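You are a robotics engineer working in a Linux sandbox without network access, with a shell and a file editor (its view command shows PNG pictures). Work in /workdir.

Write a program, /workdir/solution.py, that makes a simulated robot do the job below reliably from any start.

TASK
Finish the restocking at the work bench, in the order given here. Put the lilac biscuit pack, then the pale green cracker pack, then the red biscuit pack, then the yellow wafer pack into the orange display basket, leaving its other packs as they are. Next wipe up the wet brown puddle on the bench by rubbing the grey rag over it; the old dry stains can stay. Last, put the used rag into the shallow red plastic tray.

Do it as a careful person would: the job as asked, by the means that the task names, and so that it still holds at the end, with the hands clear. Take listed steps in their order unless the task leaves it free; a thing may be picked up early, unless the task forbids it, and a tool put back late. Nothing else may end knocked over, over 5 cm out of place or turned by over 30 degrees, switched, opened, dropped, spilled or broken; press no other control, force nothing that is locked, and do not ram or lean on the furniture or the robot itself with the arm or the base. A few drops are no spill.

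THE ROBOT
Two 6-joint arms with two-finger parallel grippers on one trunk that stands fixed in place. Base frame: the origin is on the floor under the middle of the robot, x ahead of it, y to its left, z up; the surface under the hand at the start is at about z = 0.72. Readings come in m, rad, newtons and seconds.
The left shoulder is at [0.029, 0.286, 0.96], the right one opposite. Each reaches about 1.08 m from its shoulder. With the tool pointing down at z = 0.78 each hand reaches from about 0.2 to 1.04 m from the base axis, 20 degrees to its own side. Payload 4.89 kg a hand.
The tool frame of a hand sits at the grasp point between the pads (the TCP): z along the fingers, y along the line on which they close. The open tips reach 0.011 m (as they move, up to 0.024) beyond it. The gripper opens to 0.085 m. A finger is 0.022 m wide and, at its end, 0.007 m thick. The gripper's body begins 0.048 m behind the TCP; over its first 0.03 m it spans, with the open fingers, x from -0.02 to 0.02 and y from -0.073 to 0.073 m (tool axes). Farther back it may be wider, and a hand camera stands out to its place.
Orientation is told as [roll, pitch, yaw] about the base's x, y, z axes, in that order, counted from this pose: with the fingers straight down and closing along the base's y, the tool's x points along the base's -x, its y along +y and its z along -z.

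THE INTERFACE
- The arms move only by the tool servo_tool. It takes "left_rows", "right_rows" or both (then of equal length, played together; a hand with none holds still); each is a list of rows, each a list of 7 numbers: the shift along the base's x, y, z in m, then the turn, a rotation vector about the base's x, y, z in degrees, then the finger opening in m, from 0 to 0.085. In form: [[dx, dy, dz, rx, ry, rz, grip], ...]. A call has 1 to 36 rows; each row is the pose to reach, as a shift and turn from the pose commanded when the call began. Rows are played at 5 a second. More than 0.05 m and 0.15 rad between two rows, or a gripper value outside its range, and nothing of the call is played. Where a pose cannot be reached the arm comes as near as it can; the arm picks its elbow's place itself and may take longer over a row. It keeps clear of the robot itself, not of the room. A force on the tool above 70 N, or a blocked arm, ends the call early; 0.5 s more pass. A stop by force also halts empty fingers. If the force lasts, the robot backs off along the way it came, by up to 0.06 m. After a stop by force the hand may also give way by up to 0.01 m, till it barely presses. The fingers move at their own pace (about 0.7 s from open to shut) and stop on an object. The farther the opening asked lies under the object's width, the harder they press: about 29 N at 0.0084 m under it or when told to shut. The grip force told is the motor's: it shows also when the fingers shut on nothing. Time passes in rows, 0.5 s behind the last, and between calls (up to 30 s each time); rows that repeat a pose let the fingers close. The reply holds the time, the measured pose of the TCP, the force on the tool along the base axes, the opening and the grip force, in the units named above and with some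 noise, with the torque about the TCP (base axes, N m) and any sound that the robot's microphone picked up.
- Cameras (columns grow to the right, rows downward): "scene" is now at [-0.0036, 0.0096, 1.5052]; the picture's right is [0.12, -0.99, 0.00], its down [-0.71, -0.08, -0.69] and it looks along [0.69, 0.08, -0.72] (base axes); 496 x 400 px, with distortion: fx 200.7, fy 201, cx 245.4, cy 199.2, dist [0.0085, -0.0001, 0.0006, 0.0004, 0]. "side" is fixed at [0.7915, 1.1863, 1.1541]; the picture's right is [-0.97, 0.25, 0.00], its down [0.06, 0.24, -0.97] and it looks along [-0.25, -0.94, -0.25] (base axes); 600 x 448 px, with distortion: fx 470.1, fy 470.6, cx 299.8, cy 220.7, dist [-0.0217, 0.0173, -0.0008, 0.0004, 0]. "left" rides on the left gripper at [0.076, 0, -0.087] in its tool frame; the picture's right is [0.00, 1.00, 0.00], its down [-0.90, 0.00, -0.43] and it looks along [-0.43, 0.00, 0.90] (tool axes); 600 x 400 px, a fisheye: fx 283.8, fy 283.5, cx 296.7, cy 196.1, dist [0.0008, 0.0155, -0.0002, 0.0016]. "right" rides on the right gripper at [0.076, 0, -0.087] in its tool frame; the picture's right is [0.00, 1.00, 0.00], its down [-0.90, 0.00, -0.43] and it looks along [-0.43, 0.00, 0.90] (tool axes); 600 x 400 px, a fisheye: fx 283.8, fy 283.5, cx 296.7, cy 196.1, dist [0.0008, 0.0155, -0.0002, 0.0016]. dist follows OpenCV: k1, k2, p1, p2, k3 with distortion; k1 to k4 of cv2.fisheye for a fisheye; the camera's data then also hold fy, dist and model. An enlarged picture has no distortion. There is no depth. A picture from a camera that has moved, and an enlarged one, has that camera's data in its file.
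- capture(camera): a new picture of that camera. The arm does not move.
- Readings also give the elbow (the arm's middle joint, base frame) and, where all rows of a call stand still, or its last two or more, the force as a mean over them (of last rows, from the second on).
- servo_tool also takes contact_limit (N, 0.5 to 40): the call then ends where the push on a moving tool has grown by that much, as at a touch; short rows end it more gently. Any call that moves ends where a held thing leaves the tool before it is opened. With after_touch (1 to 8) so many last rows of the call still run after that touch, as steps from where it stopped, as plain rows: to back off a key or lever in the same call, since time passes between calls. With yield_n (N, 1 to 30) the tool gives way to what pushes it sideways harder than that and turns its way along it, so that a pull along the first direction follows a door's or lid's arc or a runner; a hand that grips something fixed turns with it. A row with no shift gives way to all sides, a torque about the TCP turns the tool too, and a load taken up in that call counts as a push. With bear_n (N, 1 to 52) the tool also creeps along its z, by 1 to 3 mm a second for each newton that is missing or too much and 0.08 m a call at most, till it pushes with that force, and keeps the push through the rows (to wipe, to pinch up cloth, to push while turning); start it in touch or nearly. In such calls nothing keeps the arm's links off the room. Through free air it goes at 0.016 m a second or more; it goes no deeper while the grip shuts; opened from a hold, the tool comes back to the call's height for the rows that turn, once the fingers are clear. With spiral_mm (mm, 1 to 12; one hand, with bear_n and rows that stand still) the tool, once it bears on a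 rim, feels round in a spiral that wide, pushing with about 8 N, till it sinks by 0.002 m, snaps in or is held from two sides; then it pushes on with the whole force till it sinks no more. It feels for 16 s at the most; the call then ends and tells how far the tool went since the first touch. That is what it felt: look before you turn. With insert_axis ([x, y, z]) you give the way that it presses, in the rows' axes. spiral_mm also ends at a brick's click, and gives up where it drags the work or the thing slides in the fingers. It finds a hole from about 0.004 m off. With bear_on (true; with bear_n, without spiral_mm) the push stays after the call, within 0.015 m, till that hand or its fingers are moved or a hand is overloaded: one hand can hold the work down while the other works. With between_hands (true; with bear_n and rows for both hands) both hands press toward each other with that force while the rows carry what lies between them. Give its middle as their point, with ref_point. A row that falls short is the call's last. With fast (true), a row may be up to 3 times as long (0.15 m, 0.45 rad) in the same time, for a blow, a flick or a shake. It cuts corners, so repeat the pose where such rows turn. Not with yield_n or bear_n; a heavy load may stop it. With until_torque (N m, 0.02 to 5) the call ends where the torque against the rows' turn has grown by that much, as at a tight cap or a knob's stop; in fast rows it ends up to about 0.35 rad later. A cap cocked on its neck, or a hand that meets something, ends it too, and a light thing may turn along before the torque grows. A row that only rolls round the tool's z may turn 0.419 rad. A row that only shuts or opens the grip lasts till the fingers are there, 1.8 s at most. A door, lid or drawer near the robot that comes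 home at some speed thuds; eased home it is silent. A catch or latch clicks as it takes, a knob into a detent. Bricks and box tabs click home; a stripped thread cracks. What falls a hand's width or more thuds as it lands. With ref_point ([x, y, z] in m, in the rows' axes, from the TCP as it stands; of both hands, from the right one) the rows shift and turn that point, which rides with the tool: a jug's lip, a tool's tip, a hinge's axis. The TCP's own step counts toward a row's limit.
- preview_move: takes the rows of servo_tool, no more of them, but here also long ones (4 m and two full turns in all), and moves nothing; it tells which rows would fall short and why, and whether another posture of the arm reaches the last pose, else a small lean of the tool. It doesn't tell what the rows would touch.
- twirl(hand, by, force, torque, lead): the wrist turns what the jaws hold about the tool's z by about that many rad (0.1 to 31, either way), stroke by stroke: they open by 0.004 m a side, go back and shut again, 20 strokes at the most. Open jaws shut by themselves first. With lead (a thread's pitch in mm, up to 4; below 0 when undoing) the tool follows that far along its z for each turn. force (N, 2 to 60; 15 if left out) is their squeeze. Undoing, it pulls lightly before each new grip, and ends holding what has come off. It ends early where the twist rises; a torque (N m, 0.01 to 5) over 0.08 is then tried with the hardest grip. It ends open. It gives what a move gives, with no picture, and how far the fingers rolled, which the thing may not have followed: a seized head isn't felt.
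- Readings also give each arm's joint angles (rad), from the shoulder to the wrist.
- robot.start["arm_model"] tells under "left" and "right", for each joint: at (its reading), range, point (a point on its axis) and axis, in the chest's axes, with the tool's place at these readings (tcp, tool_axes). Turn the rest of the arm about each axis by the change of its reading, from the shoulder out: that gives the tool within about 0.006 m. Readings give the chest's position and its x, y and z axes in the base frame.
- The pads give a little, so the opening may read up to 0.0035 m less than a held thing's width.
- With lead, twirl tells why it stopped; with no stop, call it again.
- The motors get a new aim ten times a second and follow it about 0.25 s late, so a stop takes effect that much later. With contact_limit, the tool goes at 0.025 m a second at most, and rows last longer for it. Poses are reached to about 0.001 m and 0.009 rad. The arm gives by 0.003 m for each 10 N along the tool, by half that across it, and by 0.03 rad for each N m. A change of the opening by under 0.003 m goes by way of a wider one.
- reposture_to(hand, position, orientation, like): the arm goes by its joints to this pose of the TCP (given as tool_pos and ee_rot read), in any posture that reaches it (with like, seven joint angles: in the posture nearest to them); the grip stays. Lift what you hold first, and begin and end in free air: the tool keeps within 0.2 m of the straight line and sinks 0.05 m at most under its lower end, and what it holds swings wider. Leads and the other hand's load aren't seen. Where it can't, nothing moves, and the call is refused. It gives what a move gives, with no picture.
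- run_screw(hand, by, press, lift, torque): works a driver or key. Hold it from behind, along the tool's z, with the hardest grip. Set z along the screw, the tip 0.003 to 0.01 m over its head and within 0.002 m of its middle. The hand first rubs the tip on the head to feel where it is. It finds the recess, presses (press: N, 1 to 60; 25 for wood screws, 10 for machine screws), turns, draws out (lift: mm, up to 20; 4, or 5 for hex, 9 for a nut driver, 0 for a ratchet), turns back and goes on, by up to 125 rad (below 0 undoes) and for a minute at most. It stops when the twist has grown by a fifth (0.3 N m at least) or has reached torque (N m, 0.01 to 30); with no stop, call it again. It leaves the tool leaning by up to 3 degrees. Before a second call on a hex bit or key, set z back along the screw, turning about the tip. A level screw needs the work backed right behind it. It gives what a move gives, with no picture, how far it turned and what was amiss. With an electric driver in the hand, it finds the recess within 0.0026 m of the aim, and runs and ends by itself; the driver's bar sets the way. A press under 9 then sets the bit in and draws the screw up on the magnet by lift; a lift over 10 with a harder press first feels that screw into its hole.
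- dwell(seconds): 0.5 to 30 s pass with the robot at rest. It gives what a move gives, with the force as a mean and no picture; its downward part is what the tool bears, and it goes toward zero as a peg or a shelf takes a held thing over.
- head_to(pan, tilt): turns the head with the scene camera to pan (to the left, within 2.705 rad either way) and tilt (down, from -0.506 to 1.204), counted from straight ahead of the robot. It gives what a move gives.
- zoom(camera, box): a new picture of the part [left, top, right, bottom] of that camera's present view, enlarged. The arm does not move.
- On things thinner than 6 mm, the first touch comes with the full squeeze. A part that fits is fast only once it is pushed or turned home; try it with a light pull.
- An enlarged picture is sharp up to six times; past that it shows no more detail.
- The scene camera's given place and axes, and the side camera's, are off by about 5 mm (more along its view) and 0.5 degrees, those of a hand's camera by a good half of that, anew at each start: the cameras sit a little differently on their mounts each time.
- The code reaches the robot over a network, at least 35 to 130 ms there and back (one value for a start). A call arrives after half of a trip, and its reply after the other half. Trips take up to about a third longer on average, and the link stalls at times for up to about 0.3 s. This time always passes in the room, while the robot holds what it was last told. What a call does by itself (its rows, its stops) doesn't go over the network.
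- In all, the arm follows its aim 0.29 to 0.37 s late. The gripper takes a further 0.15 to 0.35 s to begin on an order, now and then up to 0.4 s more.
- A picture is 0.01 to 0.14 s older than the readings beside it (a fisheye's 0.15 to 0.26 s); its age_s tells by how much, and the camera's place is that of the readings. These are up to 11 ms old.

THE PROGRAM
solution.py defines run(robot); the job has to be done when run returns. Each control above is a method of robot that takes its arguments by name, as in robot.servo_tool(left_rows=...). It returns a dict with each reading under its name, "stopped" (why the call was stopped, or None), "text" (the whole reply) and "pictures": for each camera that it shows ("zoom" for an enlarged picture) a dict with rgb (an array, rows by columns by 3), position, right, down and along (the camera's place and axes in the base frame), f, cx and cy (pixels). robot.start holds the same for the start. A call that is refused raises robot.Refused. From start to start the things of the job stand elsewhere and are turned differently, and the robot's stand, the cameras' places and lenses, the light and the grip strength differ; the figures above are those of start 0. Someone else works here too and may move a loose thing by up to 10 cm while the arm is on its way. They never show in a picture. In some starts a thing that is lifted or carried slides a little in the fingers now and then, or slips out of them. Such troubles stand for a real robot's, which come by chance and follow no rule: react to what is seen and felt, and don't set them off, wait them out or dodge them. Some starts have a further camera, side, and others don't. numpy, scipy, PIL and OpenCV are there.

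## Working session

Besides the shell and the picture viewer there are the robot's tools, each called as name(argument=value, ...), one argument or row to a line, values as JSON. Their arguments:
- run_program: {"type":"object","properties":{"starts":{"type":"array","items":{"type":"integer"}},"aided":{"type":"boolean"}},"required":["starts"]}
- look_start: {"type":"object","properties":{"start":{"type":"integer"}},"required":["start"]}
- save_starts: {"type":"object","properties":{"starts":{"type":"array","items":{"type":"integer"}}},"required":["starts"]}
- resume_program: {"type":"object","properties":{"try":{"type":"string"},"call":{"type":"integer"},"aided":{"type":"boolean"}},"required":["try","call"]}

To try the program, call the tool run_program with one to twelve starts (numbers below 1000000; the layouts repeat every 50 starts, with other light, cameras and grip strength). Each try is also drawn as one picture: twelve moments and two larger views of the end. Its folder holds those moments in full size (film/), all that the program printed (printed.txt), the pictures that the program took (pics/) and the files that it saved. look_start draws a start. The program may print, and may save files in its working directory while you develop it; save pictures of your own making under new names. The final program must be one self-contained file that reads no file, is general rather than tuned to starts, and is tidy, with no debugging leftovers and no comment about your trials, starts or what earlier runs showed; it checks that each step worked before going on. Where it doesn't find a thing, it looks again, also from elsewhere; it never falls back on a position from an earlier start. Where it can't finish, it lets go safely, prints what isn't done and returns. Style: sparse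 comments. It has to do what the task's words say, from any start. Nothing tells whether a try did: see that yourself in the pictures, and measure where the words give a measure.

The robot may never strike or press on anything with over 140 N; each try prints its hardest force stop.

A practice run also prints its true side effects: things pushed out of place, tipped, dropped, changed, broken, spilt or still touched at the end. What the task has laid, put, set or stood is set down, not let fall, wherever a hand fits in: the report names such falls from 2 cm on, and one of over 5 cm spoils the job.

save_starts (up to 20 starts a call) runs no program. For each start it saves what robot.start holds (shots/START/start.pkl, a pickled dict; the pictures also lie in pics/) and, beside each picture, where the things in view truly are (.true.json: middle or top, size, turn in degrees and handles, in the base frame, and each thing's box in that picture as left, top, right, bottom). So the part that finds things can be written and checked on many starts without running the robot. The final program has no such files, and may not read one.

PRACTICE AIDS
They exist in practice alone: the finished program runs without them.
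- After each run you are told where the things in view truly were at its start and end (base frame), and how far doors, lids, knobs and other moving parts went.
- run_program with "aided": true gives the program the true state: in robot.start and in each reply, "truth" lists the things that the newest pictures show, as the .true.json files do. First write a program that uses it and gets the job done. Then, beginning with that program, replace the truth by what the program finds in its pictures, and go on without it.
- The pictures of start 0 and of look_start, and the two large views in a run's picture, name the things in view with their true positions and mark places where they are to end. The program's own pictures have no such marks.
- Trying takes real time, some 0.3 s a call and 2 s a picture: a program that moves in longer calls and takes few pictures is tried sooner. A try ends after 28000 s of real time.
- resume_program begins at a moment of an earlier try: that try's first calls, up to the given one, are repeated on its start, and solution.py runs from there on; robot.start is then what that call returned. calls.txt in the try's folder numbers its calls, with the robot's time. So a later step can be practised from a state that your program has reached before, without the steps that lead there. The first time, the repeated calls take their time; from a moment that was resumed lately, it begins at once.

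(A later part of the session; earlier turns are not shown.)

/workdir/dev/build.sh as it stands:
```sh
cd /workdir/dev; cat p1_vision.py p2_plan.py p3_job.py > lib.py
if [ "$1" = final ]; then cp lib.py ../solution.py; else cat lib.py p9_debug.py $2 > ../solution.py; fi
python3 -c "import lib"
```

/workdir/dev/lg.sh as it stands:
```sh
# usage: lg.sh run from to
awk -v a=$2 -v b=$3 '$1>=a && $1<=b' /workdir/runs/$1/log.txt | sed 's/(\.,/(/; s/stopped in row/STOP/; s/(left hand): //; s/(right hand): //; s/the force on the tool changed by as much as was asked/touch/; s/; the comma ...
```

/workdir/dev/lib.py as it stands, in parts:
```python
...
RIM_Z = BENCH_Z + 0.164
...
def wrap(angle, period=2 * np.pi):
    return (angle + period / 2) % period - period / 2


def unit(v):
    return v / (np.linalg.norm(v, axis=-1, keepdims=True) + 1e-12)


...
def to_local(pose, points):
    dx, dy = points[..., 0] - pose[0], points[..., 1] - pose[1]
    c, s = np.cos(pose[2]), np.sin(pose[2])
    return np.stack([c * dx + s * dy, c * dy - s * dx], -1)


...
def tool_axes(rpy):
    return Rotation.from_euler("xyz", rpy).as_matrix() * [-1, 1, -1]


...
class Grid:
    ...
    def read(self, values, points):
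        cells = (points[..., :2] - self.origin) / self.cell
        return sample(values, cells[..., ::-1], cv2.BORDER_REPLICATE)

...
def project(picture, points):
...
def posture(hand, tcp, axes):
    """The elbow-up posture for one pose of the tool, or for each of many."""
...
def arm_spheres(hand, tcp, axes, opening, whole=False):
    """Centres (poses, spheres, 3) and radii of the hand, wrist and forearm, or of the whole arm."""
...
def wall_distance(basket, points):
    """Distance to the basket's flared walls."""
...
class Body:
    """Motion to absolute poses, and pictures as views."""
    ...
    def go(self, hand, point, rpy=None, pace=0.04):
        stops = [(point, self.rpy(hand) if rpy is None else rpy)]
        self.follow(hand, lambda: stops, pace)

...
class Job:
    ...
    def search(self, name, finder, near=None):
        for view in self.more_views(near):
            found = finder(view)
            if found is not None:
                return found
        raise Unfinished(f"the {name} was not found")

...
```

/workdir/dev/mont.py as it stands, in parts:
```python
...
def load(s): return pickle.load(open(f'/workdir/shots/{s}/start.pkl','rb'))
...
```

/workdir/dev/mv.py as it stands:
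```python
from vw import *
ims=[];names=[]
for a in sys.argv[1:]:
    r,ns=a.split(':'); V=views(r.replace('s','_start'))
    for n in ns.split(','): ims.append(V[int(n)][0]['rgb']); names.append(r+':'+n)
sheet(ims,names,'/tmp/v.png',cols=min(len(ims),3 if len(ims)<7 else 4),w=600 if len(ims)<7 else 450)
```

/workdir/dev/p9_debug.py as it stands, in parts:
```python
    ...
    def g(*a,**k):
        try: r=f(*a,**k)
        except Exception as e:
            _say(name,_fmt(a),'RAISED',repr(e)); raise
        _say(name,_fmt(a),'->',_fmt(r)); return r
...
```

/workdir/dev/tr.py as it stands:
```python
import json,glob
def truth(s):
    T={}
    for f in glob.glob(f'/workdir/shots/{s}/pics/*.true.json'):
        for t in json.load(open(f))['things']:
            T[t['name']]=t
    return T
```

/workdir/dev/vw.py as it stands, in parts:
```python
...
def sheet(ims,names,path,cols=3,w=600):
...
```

```bash
cd /workdir && for s in 10 11 14 16 18; do echo == $s; sh dev/lg.sh 013_start$s 0 5000 130 | sed 's/Plan([^)]*)/P/' | grep "FORCED\|left the tool\|locate\|shows_at\|Lost\|slide_pack\|bared\|leant" | uniq -f1 -w 22; done; echo; sh dev/lg.sh 013_start38 18 5000 150 | sed 's/Plan([^)]*)/P/' | grep "FORCED\|left the tool\|locate\|shows_at\|Lost\|slide\|bared\|leant\|refine\|moved\|lower\|bear_n': 3\|RAISED"
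```

```text
== 10
  53.2 slide_pack (lilac) -> True
  83.6 FORCED DROP lilac
  99.7 locate (lilac) -> ([0.902 0.001 2.039],0.7260,1.0000,2.3580)
 137.0 shows_at (V15,lilac,[0.955 0.020 -0.602],0.7380) -> True
 176.5 shows_at (V20,green,[0.943 0.009 -0.909],0.7519) -> True
 208.5 FORCED DROP red
 223.4 locate (red) -> ([0.966 0.053 3.450],0.7656,0.6683,1.7529)
 274.9 shows_at (V29,red,[0.948 0.000 3.083],0.7703) -> True
 313.2 shows_at (V33,yellow,[1.006 0.080 2.472],0.7430) -> True
 334.5 bared_share (V38,arr(4263, 2)) -> 0.0119
== 11
  59.7 FORCED DROP lilac
  78.2 locate (lilac) -> ([0.958 0.060 2.051],0.7260,1.0000,2.3798)
 141.5 shows_at (V18,lilac,[1.009 0.082 -0.434],0.7370) -> True
 173.5 shows_at (V22,green,[1.007 0.067 -0.576],0.7496) -> True
 201.2 FORCED DROP red
 218.9 locate (red) -> ([0.959 0.016 2.571],0.7290,0.9918,2.6152)
 246.9 slide_pack (red) -> True
 250.3 slide_pack (red) -> False
 306.8 shows_at (V32,red,[0.990 0.062 3.545],0.7626) -> True
 338.8 shows_at (V36,yellow,[1.013 0.075 0.153],0.7716) -> True
 359.1 bared_share (V41,arr(4389, 2)) -> 0.0022
== 14
  51.0 locate (lilac) -> ([0.579 -0.057 1.265],0.7200,0.9841,2.0990)
  82.7 shows_at (V12,lilac,[0.977 0.046 -1.041],0.7370) -> True
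 114.4 shows_at (V16,green,[0.977 0.045 -1.043],0.7481) -> True
 143.0 locate (red) -> ([0.482 -0.227 1.333],0.7200,0.9960,2.0435)
 175.5 shows_at (V23,red,[0.976 0.045 3.413],0.7615) -> True
 205.2 shows_at (V27,yellow,[0.978 0.045 3.207],0.7705) -> True
 228.9 bared_share (V32,arr(4589, 2)) -> 0.0039
== 16
  48.1 FORCED DROP lilac
  65.5 locate (lilac) -> ([0.942 -0.065 0.570],0.7260,1.0000,2.4876)
  99.5 slide_pack (lilac) -> True
 143.2 shows_at (V15,lilac,[0.927 -0.012 2.890],0.7370) -> True
 178.5 shows_at (V19,green,[0.923 -0.020 2.874],0.7503) -> True
 209.2 shows_at (V23,red,[0.925 -0.016 0.401],0.7633) -> True
 238.6 FORCED DROP yellow
 253.8 locate (yellow) -> ([0.825 -0.067 1.950],0.7290,0.9439,2.5437)
 287.2 shows_at (V32,yellow,[0.926 -0.016 0.909],0.7723) -> True
 312.7 bared_share (V37,arr(4018, 2)) -> 0.0000
== 18
  50.2 FORCED DROP lilac
  67.8 locate (lilac) -> ([0.920 -0.057 1.065],0.7260,1.0000,2.3720)
  98.5 shows_at (V13,lilac,[0.976 -0.058 1.490],0.7370) -> True
 125.3 FORCED DROP green
 142.9 locate (green) -> ([0.879 -0.064 0.550],0.7260,0.9943,2.1363)
 182.1 shows_at (V21,green,[0.962 -0.053 -1.539],0.7524) -> True
 220.7 shows_at (V25,red,[0.987 0.039 0.023],0.7390) -> True
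 278.7 shows_at (V32,yellow,[0.881 -0.059 -1.488],0.7350) -> True
 304.7 bared_share (V37,arr(4006, 2)) -> 0.0262

  24.8 refine_basket (V6,[1.011 -0.032 1.575]) -> ([1.010 -0.030 1.571],0.9941)
  24.8 plan_slide (left,lilac,arr(417, 681)) -> (left,[0.749 -0.141 0.756],[-0.052 -0.106 0.590],[-0.017 -0.000 0.000],0.0200,0.0345)
  24.8 plan_slide (right,lilac,arr(417, 681)) -> (right,[0.749 -0.140 0.757],[0.008 -0.150 -0.318],[-0.018 -0.000 0.000],0.0200,0.0343)
  54.0   play left 20 {'bear_n': 3} [0.736 -0.143 0.756] [-0.049 -0.105 0.594] err0 F [1.4, -0.3, 5.2] w 0.0 23.9
  56.6 slide_pack (lilac) -> True
  86.3 locate (lilac) -> ([0.735 -0.133 1.318],0.7200,0.9831,2.0025)
 105.2 basket_has_moved (V14,[1.010 -0.030 1.571]) -> False
 110.3 lower (right,P) -> -0.0013
 115.0 shows_at (V15,lilac,[0.957 -0.008 4.569],0.7370) -> True
 145.4 basket_has_moved (V19,[1.010 -0.030 1.571]) -> False
 150.6 lower (right,P) -> -0.0008
 155.1 shows_at (V20,green,[0.967 -0.006 3.940],0.7480) -> True
 182.1 FORCED DROP red
 199.7 refine_basket (V24,[1.010 -0.030 1.571]) -> ([1.011 -0.032 1.567],0.8436)
 199.7 locate (red) -> ([0.950 -0.011 0.756],0.7514,0.9998,2.6653)
 230.1 basket_has_moved (V27,[1.011 -0.032 1.567]) -> False
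 235.3 lower (right,P) -> -0.0023
 239.9 shows_at (V28,red,[0.959 -0.001 3.826],0.7610) -> True
 267.9 FORCED DROP yellow
 286.9 refine_basket (V32,[1.011 -0.032 1.567]) -> ([1.011 -0.032 1.568],0.8452)
 286.9 locate (yellow) -> ([0.936 -0.074 3.160],0.7372,0.5310,1.2490)
 286.9 plan_slide (left,yellow,arr(417, 681)) -> (left,[0.954 -0.062 0.773],[-0.042 0.492 2.342],[0.018 0.036 0.000],0.0026,-0.0088)
 286.9 plan_slide (right,yellow,arr(417, 681)) -> (right,[0.965 -0.066 0.771],[-0.361 -0.285 1.230],[0.023 0.038 0.000],0.0040,-0.0063)
 313.9   play right 19 {'contact_limit': 3} [0.969 -0.058 0.787] [-0.382 -0.302 1.236] err37 F [0.7, -0.2, -1.0] w 0.0001 24.4 the right forearm leant
 318.6   play right 20 {'bear_n': 3} [1.006 -0.017 0.777] [-0.395 -0.309 1.239] err17 F [-1.0, 0.1, -0.3] w 0.0001 23.7 the right forearm leant on som
 321.0   play right 8  [0.995 -0.022 0.860] [-0.382 -0.302 1.235] err11 F [0.4, -0.4, 0.0] w 0.0001 24.1 the right forearm leant on something, up to 3
 323.9 slide_pack (yellow) -> True
 327.2 plan_slide (left,yellow,arr(417, 681)) -> (left,[0.964 -0.040 0.770],[-0.079 0.476 2.300],[-0.002 -0.001 0.000],0.0032,-0.0153)
 327.2 plan_slide (right,yellow,arr(417, 681)) -> (right,[0.979 -0.041 0.770],[0.051 0.436 -2.248],[0.001 0.008 0.000],0.0034,0.0007)
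 360.9   play right 20 {'bear_n': 3} [0.981 -0.036 0.766] [0.052 0.436 -2.243] err1 F [0.4, -1.8, 3.2] w 0.0001 24.1 hardest press of base, trunk or a
 363.4 slide_pack (yellow) -> True
 366.5 plan_slide (left,yellow,arr(417, 681)) -> (left,[0.963 -0.028 0.765],[-0.004 0.455 2.527],[0.007 0.007 0.000],-0.0052,-0.0252)
 366.5 plan_slide (right,yellow,arr(417, 681)) -> (right,[0.959 -0.046 0.765],[-0.000 -0.413 0.898],[0.009 0.008 0.000],-0.0016,-0.0164)
 366.5 slide_pack (yellow) -> False
 406.9 bared_share (V41,arr(4912, 2)) -> 0.0000
```

```bash
cd /workdir && for r in 012_start2 012_start3 012_start11 012_start12 012_start13 012_start34 012_start35 013_start10 013_start11 013_start16 013_start18 013_start38; do grep -B1 FORCED runs/$r/log.txt | grep -v "^--" | paste - - | sed 's/play [a-z]* 2//; s/\[[^]]*\] err.*FORCED DROP//' | sed "s/^/$r/"; done; sh dev/lg.sh 013_start38 300 325 260; cd dev; python3 mv.py 013s38:32,33,34
```

```text
012_start2  98.2     [0.883 -0.029 0.955]  green
012_start2 152.9     [0.801 -0.085 0.959]  red
012_start3  64.3     [0.911 -0.030 0.958]  lilac
012_start3 280.9     [0.942 0.058 0.934]  yellow
012_start11  50.6     [0.945 0.054 0.849]  lilac
012_start11 233.4     [0.932 0.051 0.889]  red
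012_start12  75.8     [0.932 -0.054 0.881]  green
012_start12 199.5     [0.894 -0.011 0.962]  yellow
012_start13 130.1     [0.939 -0.063 0.901]  red
012_start34  41.0     [0.875 -0.022 0.926]  lilac
012_start35  45.8     [0.774 0.061 0.953]  lilac
012_start35 367.6     [0.867 -0.102 0.959]  yellow
013_start10  83.6     [0.899 -0.003 0.954]  lilac
013_start10 208.5     [0.846 0.128 0.963]  red
013_start11  59.7     [0.954 0.061 0.846]  lilac
013_start11 201.2     [0.982 0.070 0.897]  red
013_start16  48.1     [0.936 -0.051 0.929]  lilac
013_start16 238.6     [0.822 -0.063 0.960]  yellow
013_start18  50.2     [0.923 -0.056 0.877]  lilac
013_start18 125.3     [0.932 -0.073 0.893]  green
013_start38 182.1     [0.920 -0.023 0.945]  red
013_start38 267.9     [0.942 -0.015 0.923]  yellow
 307.7   play right 27  [0.965 -0.065 0.827] [-0.363 -0.288 1.232] err1 F [-0.1, 0.3, -0.1] w 0.0001 23.8
 307.7 find_in_basket (V33,yellow,[1.011 -0.032 1.568]) -> ([0.936 -0.065 0.021],0.7484,0.5679,1.3505)
 313.9   play right 19 {'contact_limit': 3} [0.969 -0.058 0.787] [-0.382 -0.302 1.236] err37 F [0.7, -0.2, -1.0] w 0.0001 24.4 the right forearm leant on something, up to 81 N hardest press of base, trunk or arm so far: 80 N stops so far: 1 STOP 19 the arm was
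 318.6   play right 20 {'bear_n': 3} [1.006 -0.017 0.777] [-0.395 -0.309 1.239] err17 F [-1.0, 0.1, -0.3] w 0.0001 23.7 the right forearm leant on something, up to 37 N hardest press of base, trunk or arm so far: 80 N stops so far: 1
 321.0   play right 8  [0.995 -0.022 0.860] [-0.382 -0.302 1.235] err11 F [0.4, -0.4, 0.0] w 0.0001 24.1 the right forearm leant on something, up to 39 N hardest press of base, trunk or arm so far: 80 N stops so far: 1
 322.4   play right 3  [0.995 -0.022 0.860] [-0.382 -0.302 1.235] err0 F [0.1, -1.2, 0.1] w 0.0001 24.4 hardest press of base, trunk or arm so far: 80 N stops so far: 1
 323.9   play right 4  [0.996 -0.021 0.871] [-0.400 -0.307 1.241] err1 F [-0.2, 0.4, 0.7] w 0.0001 23.6 hardest press of base, trunk or arm so far: 80 N stops so far: 1
 323.9 find_in_basket (V34,yellow,[1.011 -0.032 1.568]) -> ([0.967 -0.032 0.043],0.7342,0.9002,2.0556)
 323.9 slide_pack (yellow) -> True
```

View /tmp/v.png

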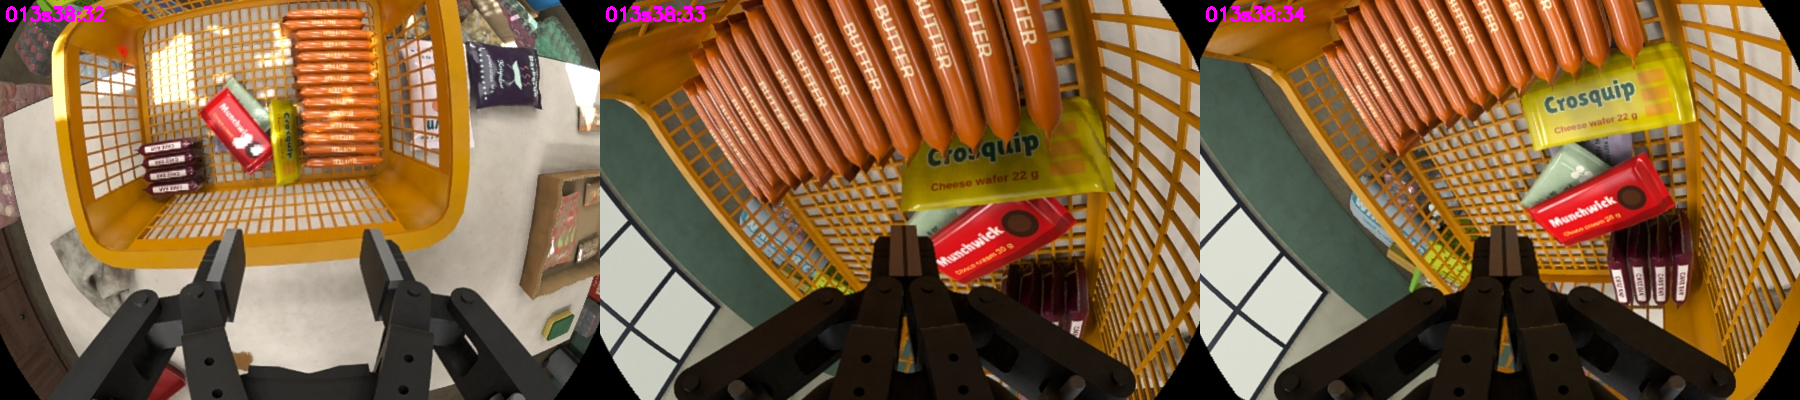

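```bash
cd /workdir/dev && cat > t9.py <<'E'
from lib import *
np.set_printoptions(linewidth=200,suppress=True)
def show(hand,tcp,rpy,basket):
    tcp=np.array([tcp]);ax=tool_axes([rpy]);a=posture(hand,tcp,ax)
    print('--',tcp,rpy,'stretch',a.stretch)
    for n in ('wrist','knuckle','forearm_end','elbow'):
        p=getattr(a,n); print(n,p.round(3),'wall',wall_distance(basket,p).round(4))
    for nm,(p,q) in dict(wk=(a.wrist,a.knuckle*1.6-0.6*a.wrist),kn=(a.knuckle-0.05*a.across,a.forearm_end+0.06*a.across),fa=(a.forearm_end,a.elbow)).items():
        pts=np.linspace(p[0],q[0],17); print(nm,(wall_distance(basket,pts)*1000).round(0))
    c,r=arm_spheres(hand,tcp,ax,0); g=wall_distance(basket,c[0])-r; print('model',g.min().round(4),g.argmin(),len(g))
show('right',[0.969,-0.058,0.787],[-0.382,-0.302,1.236],np.array([1.011,-0.032,1.568]))
show('right',[0.965,-0.066,0.771],[-0.361,-0.285,1.230],np.array([1.011,-0.032,1.568]))
show('left',[0.982,0.041,0.764],[0.131,-0.447,-0.051],np.array([0.96,-0.082,np.pi/2]))
E
python3 t9.py; grep -n " 313.9\| 307.7" ../runs/013_start38/calls.txt
```

```text
-- [[ 0.969 -0.058  0.787]] [-0.382, -0.302, 1.236] stretch [0.76750915]
wrist [[ 0.862 -0.091  1.001]] wall [0.1191]
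knuckle [[ 0.776 -0.112  0.955]] wall [0.0827]
forearm_end [[ 0.807 -0.242  0.955]] wall [0.0745]
elbow [[ 0.451 -0.327  1.097]] wall [0.4399]
wk [119. 113. 108. 104.  99.  94.  90.  87.  84.  83.  83.  84.  86.  89.  93.  98. 103.]
kn [89. 87. 85. 83. 81. 80. 78. 77. 75. 74. 74. 74. 74. 76. 79. 83. 89.]
fa [ 74.  91. 111. 132. 154. 177. 200. 224. 247. 271. 295. 319. 343. 367. 391. 416. 440.]
model 0.0139 5 55
-- [[ 0.965 -0.066  0.771]] [-0.361, -0.285, 1.23] stretch [0.76541893]
wrist [[ 0.863 -0.097  0.988]] wall [0.1064]
knuckle [[ 0.776 -0.118  0.944]] wall [0.0736]
forearm_end [[ 0.806 -0.248  0.944]] wall [0.0657]
elbow [[ 0.453 -0.329  1.094]] wall [0.4378]
wk [106. 101.  96.  91.  87.  82.  78.  75.  73.  73.  74.  76.  79.  83.  88.  94. 101.]
kn [81. 78. 76. 74. 72. 70. 69. 67. 66. 64. 64. 64. 66. 68. 72. 78. 85.]
fa [ 66.  84. 105. 127. 150. 173. 197. 221. 244. 268. 292. 317. 341. 365. 389. 414. 438.]
model 0.0084 5 55
-- [[0.982 0.041 0.764]] [0.131, -0.447, -0.051] stretch [0.81012048]
wrist [[0.877 0.015 0.98 ]] wall [0.129]
knuckle [[0.789 0.043 0.941]] wall [0.0572]
forearm_end [[0.831 0.171 0.941]] wall [0.0608]
elbow [[0.462 0.29  1.003]] wall [0.3766]
wk [129. 120. 112. 103.  95.  88.  80.  73.  67.  62.  57.  53.  49.  46.  43.  43.  45.]
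kn [57. 57. 57. 57. 57. 58. 58. 59. 58. 57. 57. 57. 60. 67. 75. 85. 96.]
fa [ 61.  68.  79.  94. 110. 129. 149. 170. 192. 214. 236. 259. 283. 306. 329. 353. 377.]
model -0.0065 41 55
120:120 307.7 s servo_tool
122:122 313.9 s servo_tool
```

```bash
cd /workdir && cat > dev/x_side.py <<'E'

def run(robot):
    import pickle
    b=Body(robot); out=[]
    for cam in ('side','scene'):
        p=robot.capture(camera=cam)['pictures'][cam]
        uv=project(p,np.array([0.82,-0.17,0.92])); k=1 if cam=='side' else 0.6
        out.append(robot.zoom(camera=cam,box=[int(uv[0]-90*k),int(uv[1]-67*k),int(uv[0]+90*k),int(uv[1]+67*k)])['pictures']['zoom'])
    b.go('left',np.array([0.62,0.2,1.0]),[0,0,0])
    b.go('left',np.array([0.66,0.1,0.86]),[0,1.3,2.2])
    out.append(robot.capture(camera='left')['pictures']['left'])
    print(b.readings['text'])
    pickle.dump((b.readings,out),open('z.pkl','wb'))
E
sh dev/build.sh x x_side.py
```

```text
(no output)
```

resume_program(
  try="013_start38",
  call=122,
)

```text
start 38: the program ran to its end; ended at 325 s after 8 calls; force stops 0; side effects: wafer was dropped, not set down; wafer pack was let fall 15 cm into its place; picture: runs/014_start38/film.png
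truly, at the start (base frame, m): tea biscuit pack middle [0.756, -0.142, 0.725], turned -105.0 degrees; orange display basket top [1.01, -0.032, 0.726], turned 90.0 degrees; cracker pack middle [0.367, -0.265, 0.725], turned 158.0 degrees; cream biscuit pack middle [0.56, -0.467, 0.727], turned -72.0 degrees; wafer pack middle [0.724, -0.266, 0.725], turned -29.0 degrees; dust rag middle [0.726, 0.337, 0.733], its own corners [[0.728, 0.314, 0.723], [0.596, 0.342, 0.723], [0.79, 0.469, 0.724], [0.815, 0.236, 0.725]], 62% lying open; red tray top [0.414, 0.358, 0.724], turned 133.0 degrees
truly, at the end (base frame, m): tea biscuit pack middle [0.959, -0.007, 0.731], turned -97.0 degrees; orange display basket top [1.012, -0.03, 0.726], turned 90.0 degrees; cracker pack middle [0.982, 0.013, 0.742], turned 40.0 degrees; cream biscuit pack middle [0.961, 0.021, 0.754], turned -160.0 degrees; wafer pack middle [0.935, -0.06, 0.74], turned 179.0 degrees; dust rag middle [0.726, 0.337, 0.733], its own corners [[0.728, 0.314, 0.723], [0.596, 0.342, 0.723], [0.79, 0.469, 0.724], [0.815, 0.236, 0.725]], 62% lying open; red tray top [0.414, 0.358, 0.724], turned 133.0 degrees; display basket middle [1.007, -0.03, 0.802], turned 90.0 degrees; sandwich biscuit pack middle [0.969, -0.143, 0.753], turned 88.0 degrees; sandwich biscuit pack middle [0.953, -0.142, 0.753], turned 88.0 degrees; sandwich biscuit pack middle [0.985, -0.143, 0.753], turned 88.0 degrees; sandwich biscuit pack middle [1.0, -0.142, 0.753], turned 89.0 degrees; sandwich biscuit pack middle [0.938, -0.142, 0.753], turned 88.0 degrees; sandwich biscuit pack middle [1.015, -0.138, 0.753], turned 89.0 degrees; sandwich biscuit pack middle [0.922, -0.142, 0.753], turned 87.0 degrees; sandwich biscuit pack middle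 [1.031, -0.138, 0.753], turned 89.0 degrees
clock: 325.3
left_tool_pos: [0.659, 0.0992, 0.8601]
left_ee_rot: [-0.002, 1.3, 2.199]
left_ft_force: [0.5, 0.1, -0.3]
left_ft_torque: [0.01, 0.03, 0.0]
left_gripper_width: 0.0852
left_finger_force: 0.1
left_joint angles: [-0.003, 0.918, 0.0, 2.016, 4.063, 0.674, 2.787]
left_elbow: [0.3963, 0.4145, 1.2179]
right_tool_pos: [0.9694, -0.0585, 0.7872]
right_ee_rot: [-0.382, -0.302, 1.236]
right_ft_force: [-0.4, 0.3, 1.6]
right_ft_torque: [0.01, 0.0, -0.03]
right_gripper_width: 0.0002
right_finger_force: 24.5
right_joint angles: [0.234, 1.243, 0.0, 0.698, 2.423, 1.539, -0.937]
right_elbow: [0.447, -0.3195, 1.0994]
left joints allow a turn about the tool's z of: [5.76, -0.175]
chest position: [0.0001, 0.0, 0.9601]
chest axes: [[1.0, 0.0, 0.0], [0.0, 1.0, 0.0], [0.0, 0.0, 1.0]]
head pan, tilt: [-0.01, 0.923]
hardest press of base, trunk or arm so far: 80 N
stops so far: 1
```

```bash
cd /workdir/dev && cat > t9.py <<'E'
from vw import *
s,ps=pickle.load(open('/workdir/runs/014_start38/z.pkl','rb')); K=2; ims=[]
for p in ps:
    im=cv2.resize(p['rgb'],None,fx=K,fy=K,interpolation=cv2.INTER_CUBIC)
    hand='right'
    tcp=np.array([s[hand+'_tool_pos']]);ax=tool_axes([s[hand+'_ee_rot']])
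    a=posture(hand,tcp,ax)
    for q in (a.wrist,a.knuckle,a.forearm_end,tcp):
        cv2.circle(im,tuple(int(x) for x in (project(p,q[0])+0.5)*K),5,(255,0,255),-1)
    ims.append(im)
sheet(ims,range(3),'/tmp/v.png',cols=2,w=900)
E
python3 t9.py
```

```text
(no output)
```

View /tmp/v.png

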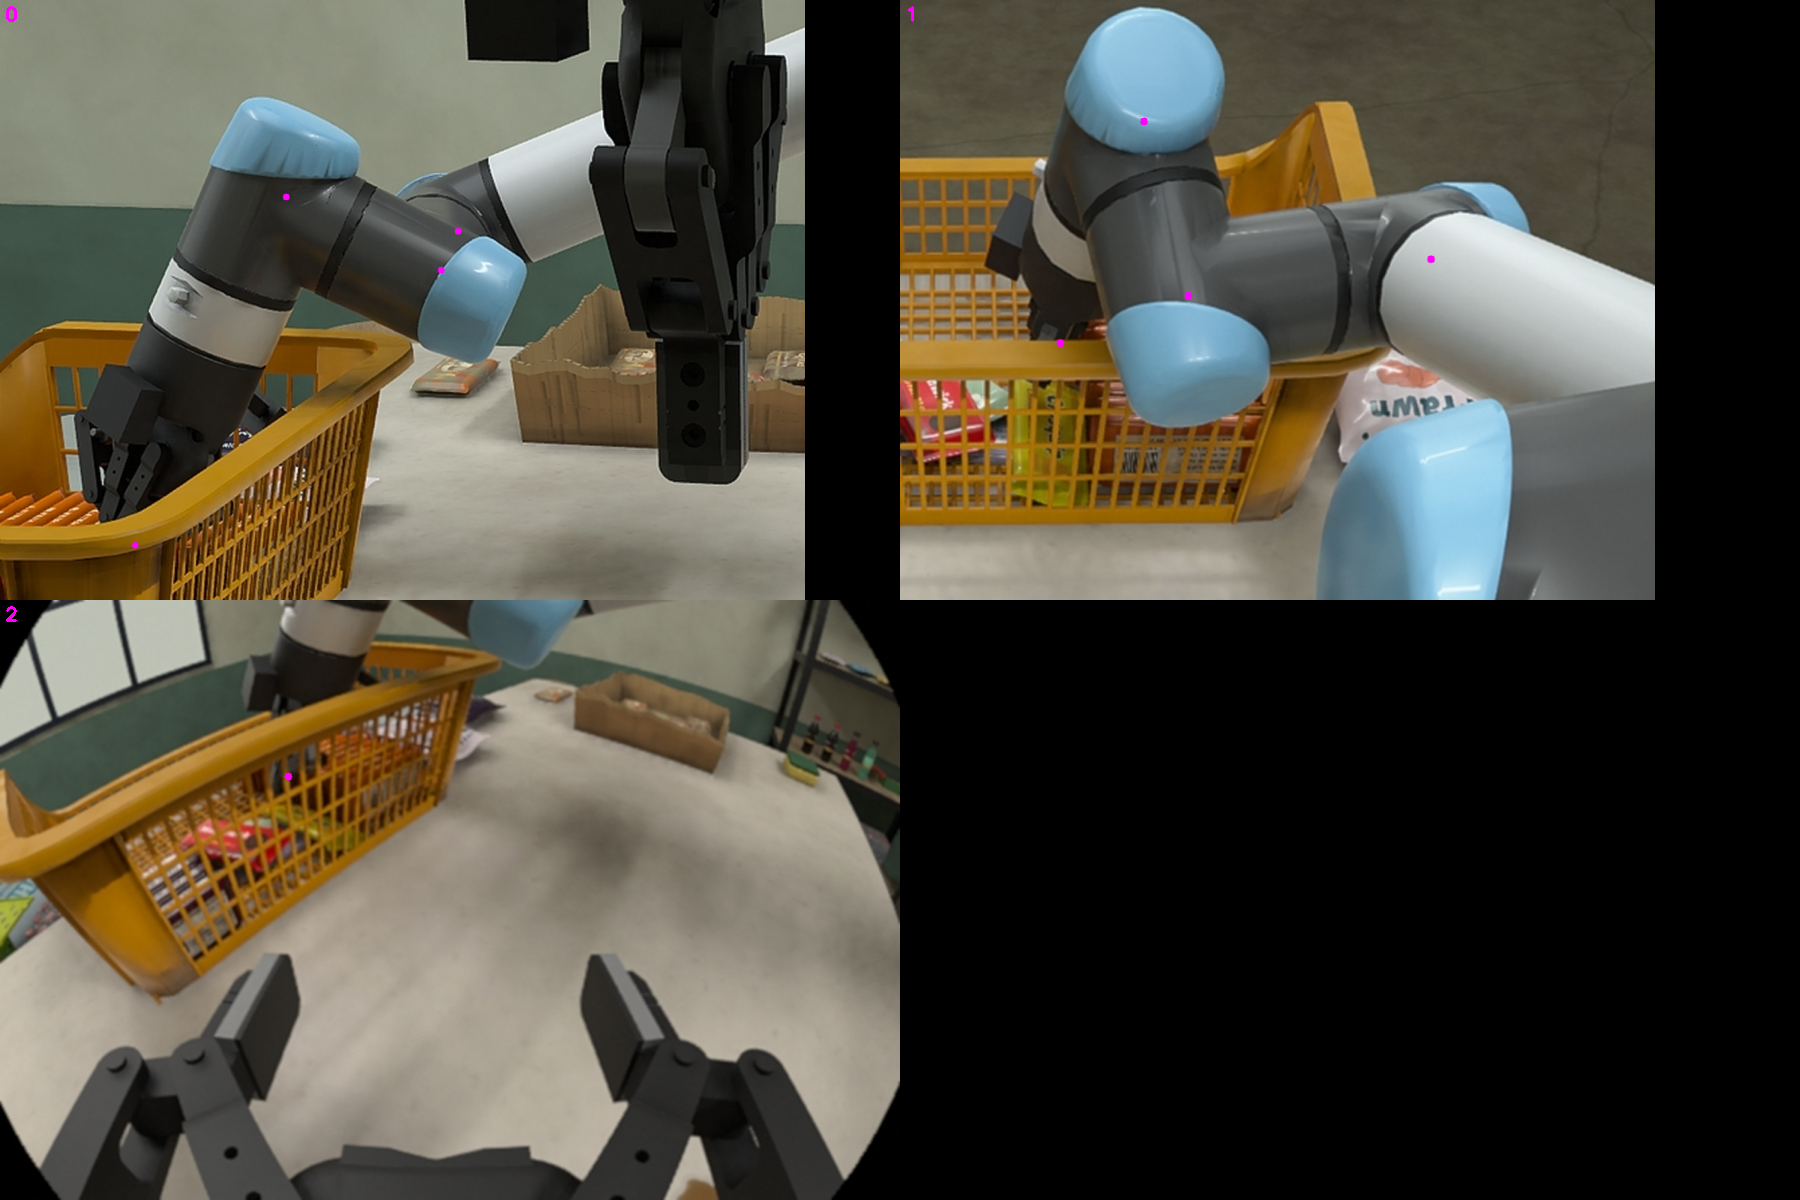

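```bash
cd /workdir/dev && cat > t9.py <<'E'
from lib import *
from tr import truth
import glob,re
np.set_printoptions(linewidth=200,suppress=True)
rows=[]
for f in sorted(glob.glob('/workdir/runs/0*/log.txt')):
    run=f.split('/')[3]; s=int(run.split('start')[1])%50
    if run<'009': continue
    T=truth(s); rag=np.array(T['dust rag']['centre'][:2]); t=T.get('orange display basket',{'top':rag+[0.284,-0.369],'yaw':90})
    b=np.array([*t['top'][:2],np.radians(t['yaw'])])
    for l in open(f):
        m=re.search(r'play (\w+) \d+ (.*?) ?\[(\S+) (\S+) (\S+)\] \[(\S+) (\S+) (\S+)\] err',l)
        if not m: continue
        v=np.array([float(x) for x in m.groups()[2:]])
        if v[0]<0.7 or v[2]>0.8: continue
        if run=='013_start38' and float(l.split()[0])>315: continue
        a=posture(m[1],v[:3],tool_axes(v[3:])); u=unit(a.forearm_end-a.elbow)
        d=lambda p,q:wall_distance(b,np.linspace(p,q,30)).min()*1000
        rows.append((run,l.split()[0],'leant' in l,np.array([d(a.forearm_end,a.elbow),d(a.forearm_end+0.02*u,a.elbow),d(a.forearm_end+0.04*u,a.elbow),d(a.knuckle,a.forearm_end),d(a.wrist,a.knuckle),d(a.wrist,1.4*a.knuckle-0.4*a.wrist)]).round()))
print(len(rows))
seen=set()
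for k in (2,3,4,5):
    for r in sorted(rows,key=lambda r:r[3][k])[:14]:
        key=(r[0],int(float(r[1])//8),r[2])
        if key not in seen: seen.add(key); print(k,*r)
E
python3 t9.py
```

```text
508
2 009_start0 182.7 False [63. 57. 52. 52. 52. 41.]
2 010_start2 133.2 True [61. 56. 52. 57. 57. 43.]
2 010_start2 136.7 True [63. 58. 52. 57. 57. 42.]
2 010_start3 139.2 True [61. 56. 52. 59. 59. 47.]
2 009_start0 184.3 False [64. 58. 53. 53. 53. 42.]
2 009_start5 174.3 False [64. 59. 55. 58. 58. 47.]
2 010_start7 201.5 False [64. 60. 55. 64. 64. 57.]
2 009_start4 65.4 False [65. 60. 56. 62. 62. 57.]
2 010_start8 48.2 False [64. 60. 56. 62. 62. 57.]
3 010_start8 114.8 False [69. 63. 58. 59. 59. 49.]
3 010_start6 115.1 False [70. 64. 59. 60. 60. 51.]
5 009_start4 182.7 False [74. 68. 64. 63. 63. 51.]
```

```bash
cd /workdir/dev && python3 - <<'E'
s=open('t9.py').read()
s=s[:s.index("        rows.append")]+'''        rows.append((run,l.split()[0],'leant' in l,np.array([d(a.forearm_end,a.elbow),*to_local(b,a.forearm_end)*1000,1000*(a.forearm_end[2]-RIM_Z),np.degrees(np.arcsin(u[2])),np.degrees(wrap(a.heading-b[2]))]).round()))
seen=set()
for r in sorted(rows,key=lambda r:r[3][0]):
    key=(r[0],int(float(r[1])//12),r[2])
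    if key not in seen and r[3][0]<90: seen.add(key); print(*r)
'''
open('t9.py','w').write(s)
E
python3 t9.py
```

```text
010_start2 133.2 True [  61.  253.  129.   57.   -9. -108.]
010_start3 139.2 True [  61.  250.  132.   59.  -10. -108.]
009_start0 182.7 False [  63.  264.  152.   52.  -10. -100.]
009_start5 174.3 False [  64.  258.  152.   58.   -8. -100.]
010_start7 200.0 False [  64.  221.  134.   64.  -13. -107.]
010_start8 48.2 False [  64.  242.  157.   62.   -9. -101.]
009_start4 65.4 False [  65.  246.  157.   62.  -10. -101.]
009_start5 220.7 False [  65. -189.  178.   65.   -8.  -72.]
010_start6 161.8 False [  65. -192.  179.   65.   -9.  -72.]
013_start11 136.6 False [  65.  243.  157.   63.   -9. -101.]
013_start38 110.3 False [  66. -228.  157.   66.   -9.  -79.]
009_start5 64.1 False [  68.  247.  157.   65.   -9. -101.]
010_start6 48.1 False [  68.  251.  158.   63.  -10. -101.]
010_start8 116.5 False [  68.  264.  153.   59.   -9. -100.]
009_start0 234.0 False [  70. -198.  179.   70.  -10.  -73.]
010_start6 115.1 False [  70.  266.  155.   60.  -11. -100.]
010_start7 52.1 False [  70.  240.  120.   70.   -9. -105.]
010_start8 79.6 False [  71.  256.  154.   66.   -9. -100.]
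012_start11 164.2 False [  72.  243.  157.   70.   -9. -101.]
009_start17 123.1 False [ 73. -92. 201.  73. -15. -17.]
009_start2 60.0 False [  73. -113.  123.   66.   -9.  -74.]
009_start5 120.1 False [  73.  249.  156.   70.   -9. -101.]
010_start3 41.5 False [  73. -104.  130.   67.  -11.  -73.]
013_start10 258.6 False [  73.  205.  130.   73.   -9. -108.]
013_start14 78.2 False [  73.  235.  159.   72.   -9. -102.]
009_start4 182.7 False [ 74. 269. 153.  63. -10. -99.]
010_start2 46.4 False [  74. -121.  124.   67.  -10.  -74.]
010_start8 146.0 False [  74.  219.  163.   74.   -9. -103.]
013_start11 334.2 False [  74.  203.  170.   74.  -10. -104.]
013_start11 336.0 False [  74.  203.  171.   74.  -11. -104.]
013_start38 313.9 True [  74. -210.  203.   71.  -21.  -77.]
013_start38 150.6 False [  75. -165.  174.   75.   -9.  -74.]
009_start0 63.8 False [  76.  220.  163.   76.   -9. -103.]
009_start4 139.1 False [  77.  202.  173.   77.  -11. -104.]
010_start7 88.1 False [  77.  243.  119.   77.   -9. -105.]
012_start11 152.4 False [  77.  265.  158.   67.  -11. -100.]
013_start11 169.1 False [  77.  240.  157.   76.   -8. -102.]
013_start18 215.8 False [  77.  262.  132.   71.  -11. -107.]
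013_start18 217.6 False [  77.  262.  132.   71.  -11. -107.]
012_start3 174.3 False [  78.  264.  129.   71.  -10. -107.]
013_start38 235.3 False [  78. -173.  185.   78.  -14.  -74.]
013_start10 132.6 False [  79.  248.  118.   78.   -9. -105.]
010_start6 83.0 False [  80.  250.  157.   76.   -9. -101.]
010_start6 84.6 False [  80.  250.  157.   76.   -9. -101.]
012_start13 60.2 False [  80. -171.  159.   80.   -8.  -78.]
013_start10 270.7 False [  80.  193.  155.   80.  -15. -109.]
010_start7 160.7 False [  81. -168.  134.   75.  -13.  -74.]
013_start14 109.8 False [  81.  250.  156.   78.   -9. -101.]
013_start14 171.0 False [  81.  158.  180.   81.   -9. -108.]
012_start11 313.6 False [ 83. 281. 151.  64. -10. -99.]
010_start3 136.6 False [  84.  251.  137.   82.  -11. -108.]
012_start13 183.1 False [  84. -149.  183.   84.  -15.  -76.]
012_start3 135.9 False [  84. -121.  154.   83.  -18.  -74.]
013_start18 93.9 False [  84. -157.  112.   76.   -8.  -77.]
012_start2 62.2 False [  85. -175.  108.   78.   -9.  -78.]
013_start10 173.6 False [  85. -121.  138.   81.   -9.  -71.]
013_start11 239.6 False [  85.  224.  167.   85.  -11. -103.]
010_start29 78.7 False [  86.  122.  212.   84.  -17. -165.]
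012_start12 115.5 False [  86. -178.  134.   82.  -17.  -78.]
013_start11 244.3 False [  86.  234.  172.   85.  -13. -102.]
012_start35 448.0 False [  87.  124.  159.   86.  -10. -160.]
009_start0 136.7 False [  88.  257.  160.   82.  -11. -100.]
010_start9 47.2 False [  88. -184.  158.   88.   -8.  -79.]
010_start9 48.8 False [  88. -184.  158.   88.   -8.  -79.]
012_start11 279.4 False [  88.  169.  177.   88.   -8. -107.]
012_start2 299.3 False [  88.  271.  129.   79.  -10. -107.]
013_start11 93.4 False [  88.  272.  175.   73.  -17. -100.]
013_start11 124.4 False [  88.  261.  167.   80.  -13. -100.]
013_start38 223.5 False [  88. -186.  177.   88.  -12.  -75.]
012_start3 131.1 False [  89. -114.  135.   83.  -13.  -74.]
013_start10 121.0 False [  89.  230.  142.   89.  -14. -106.]
```

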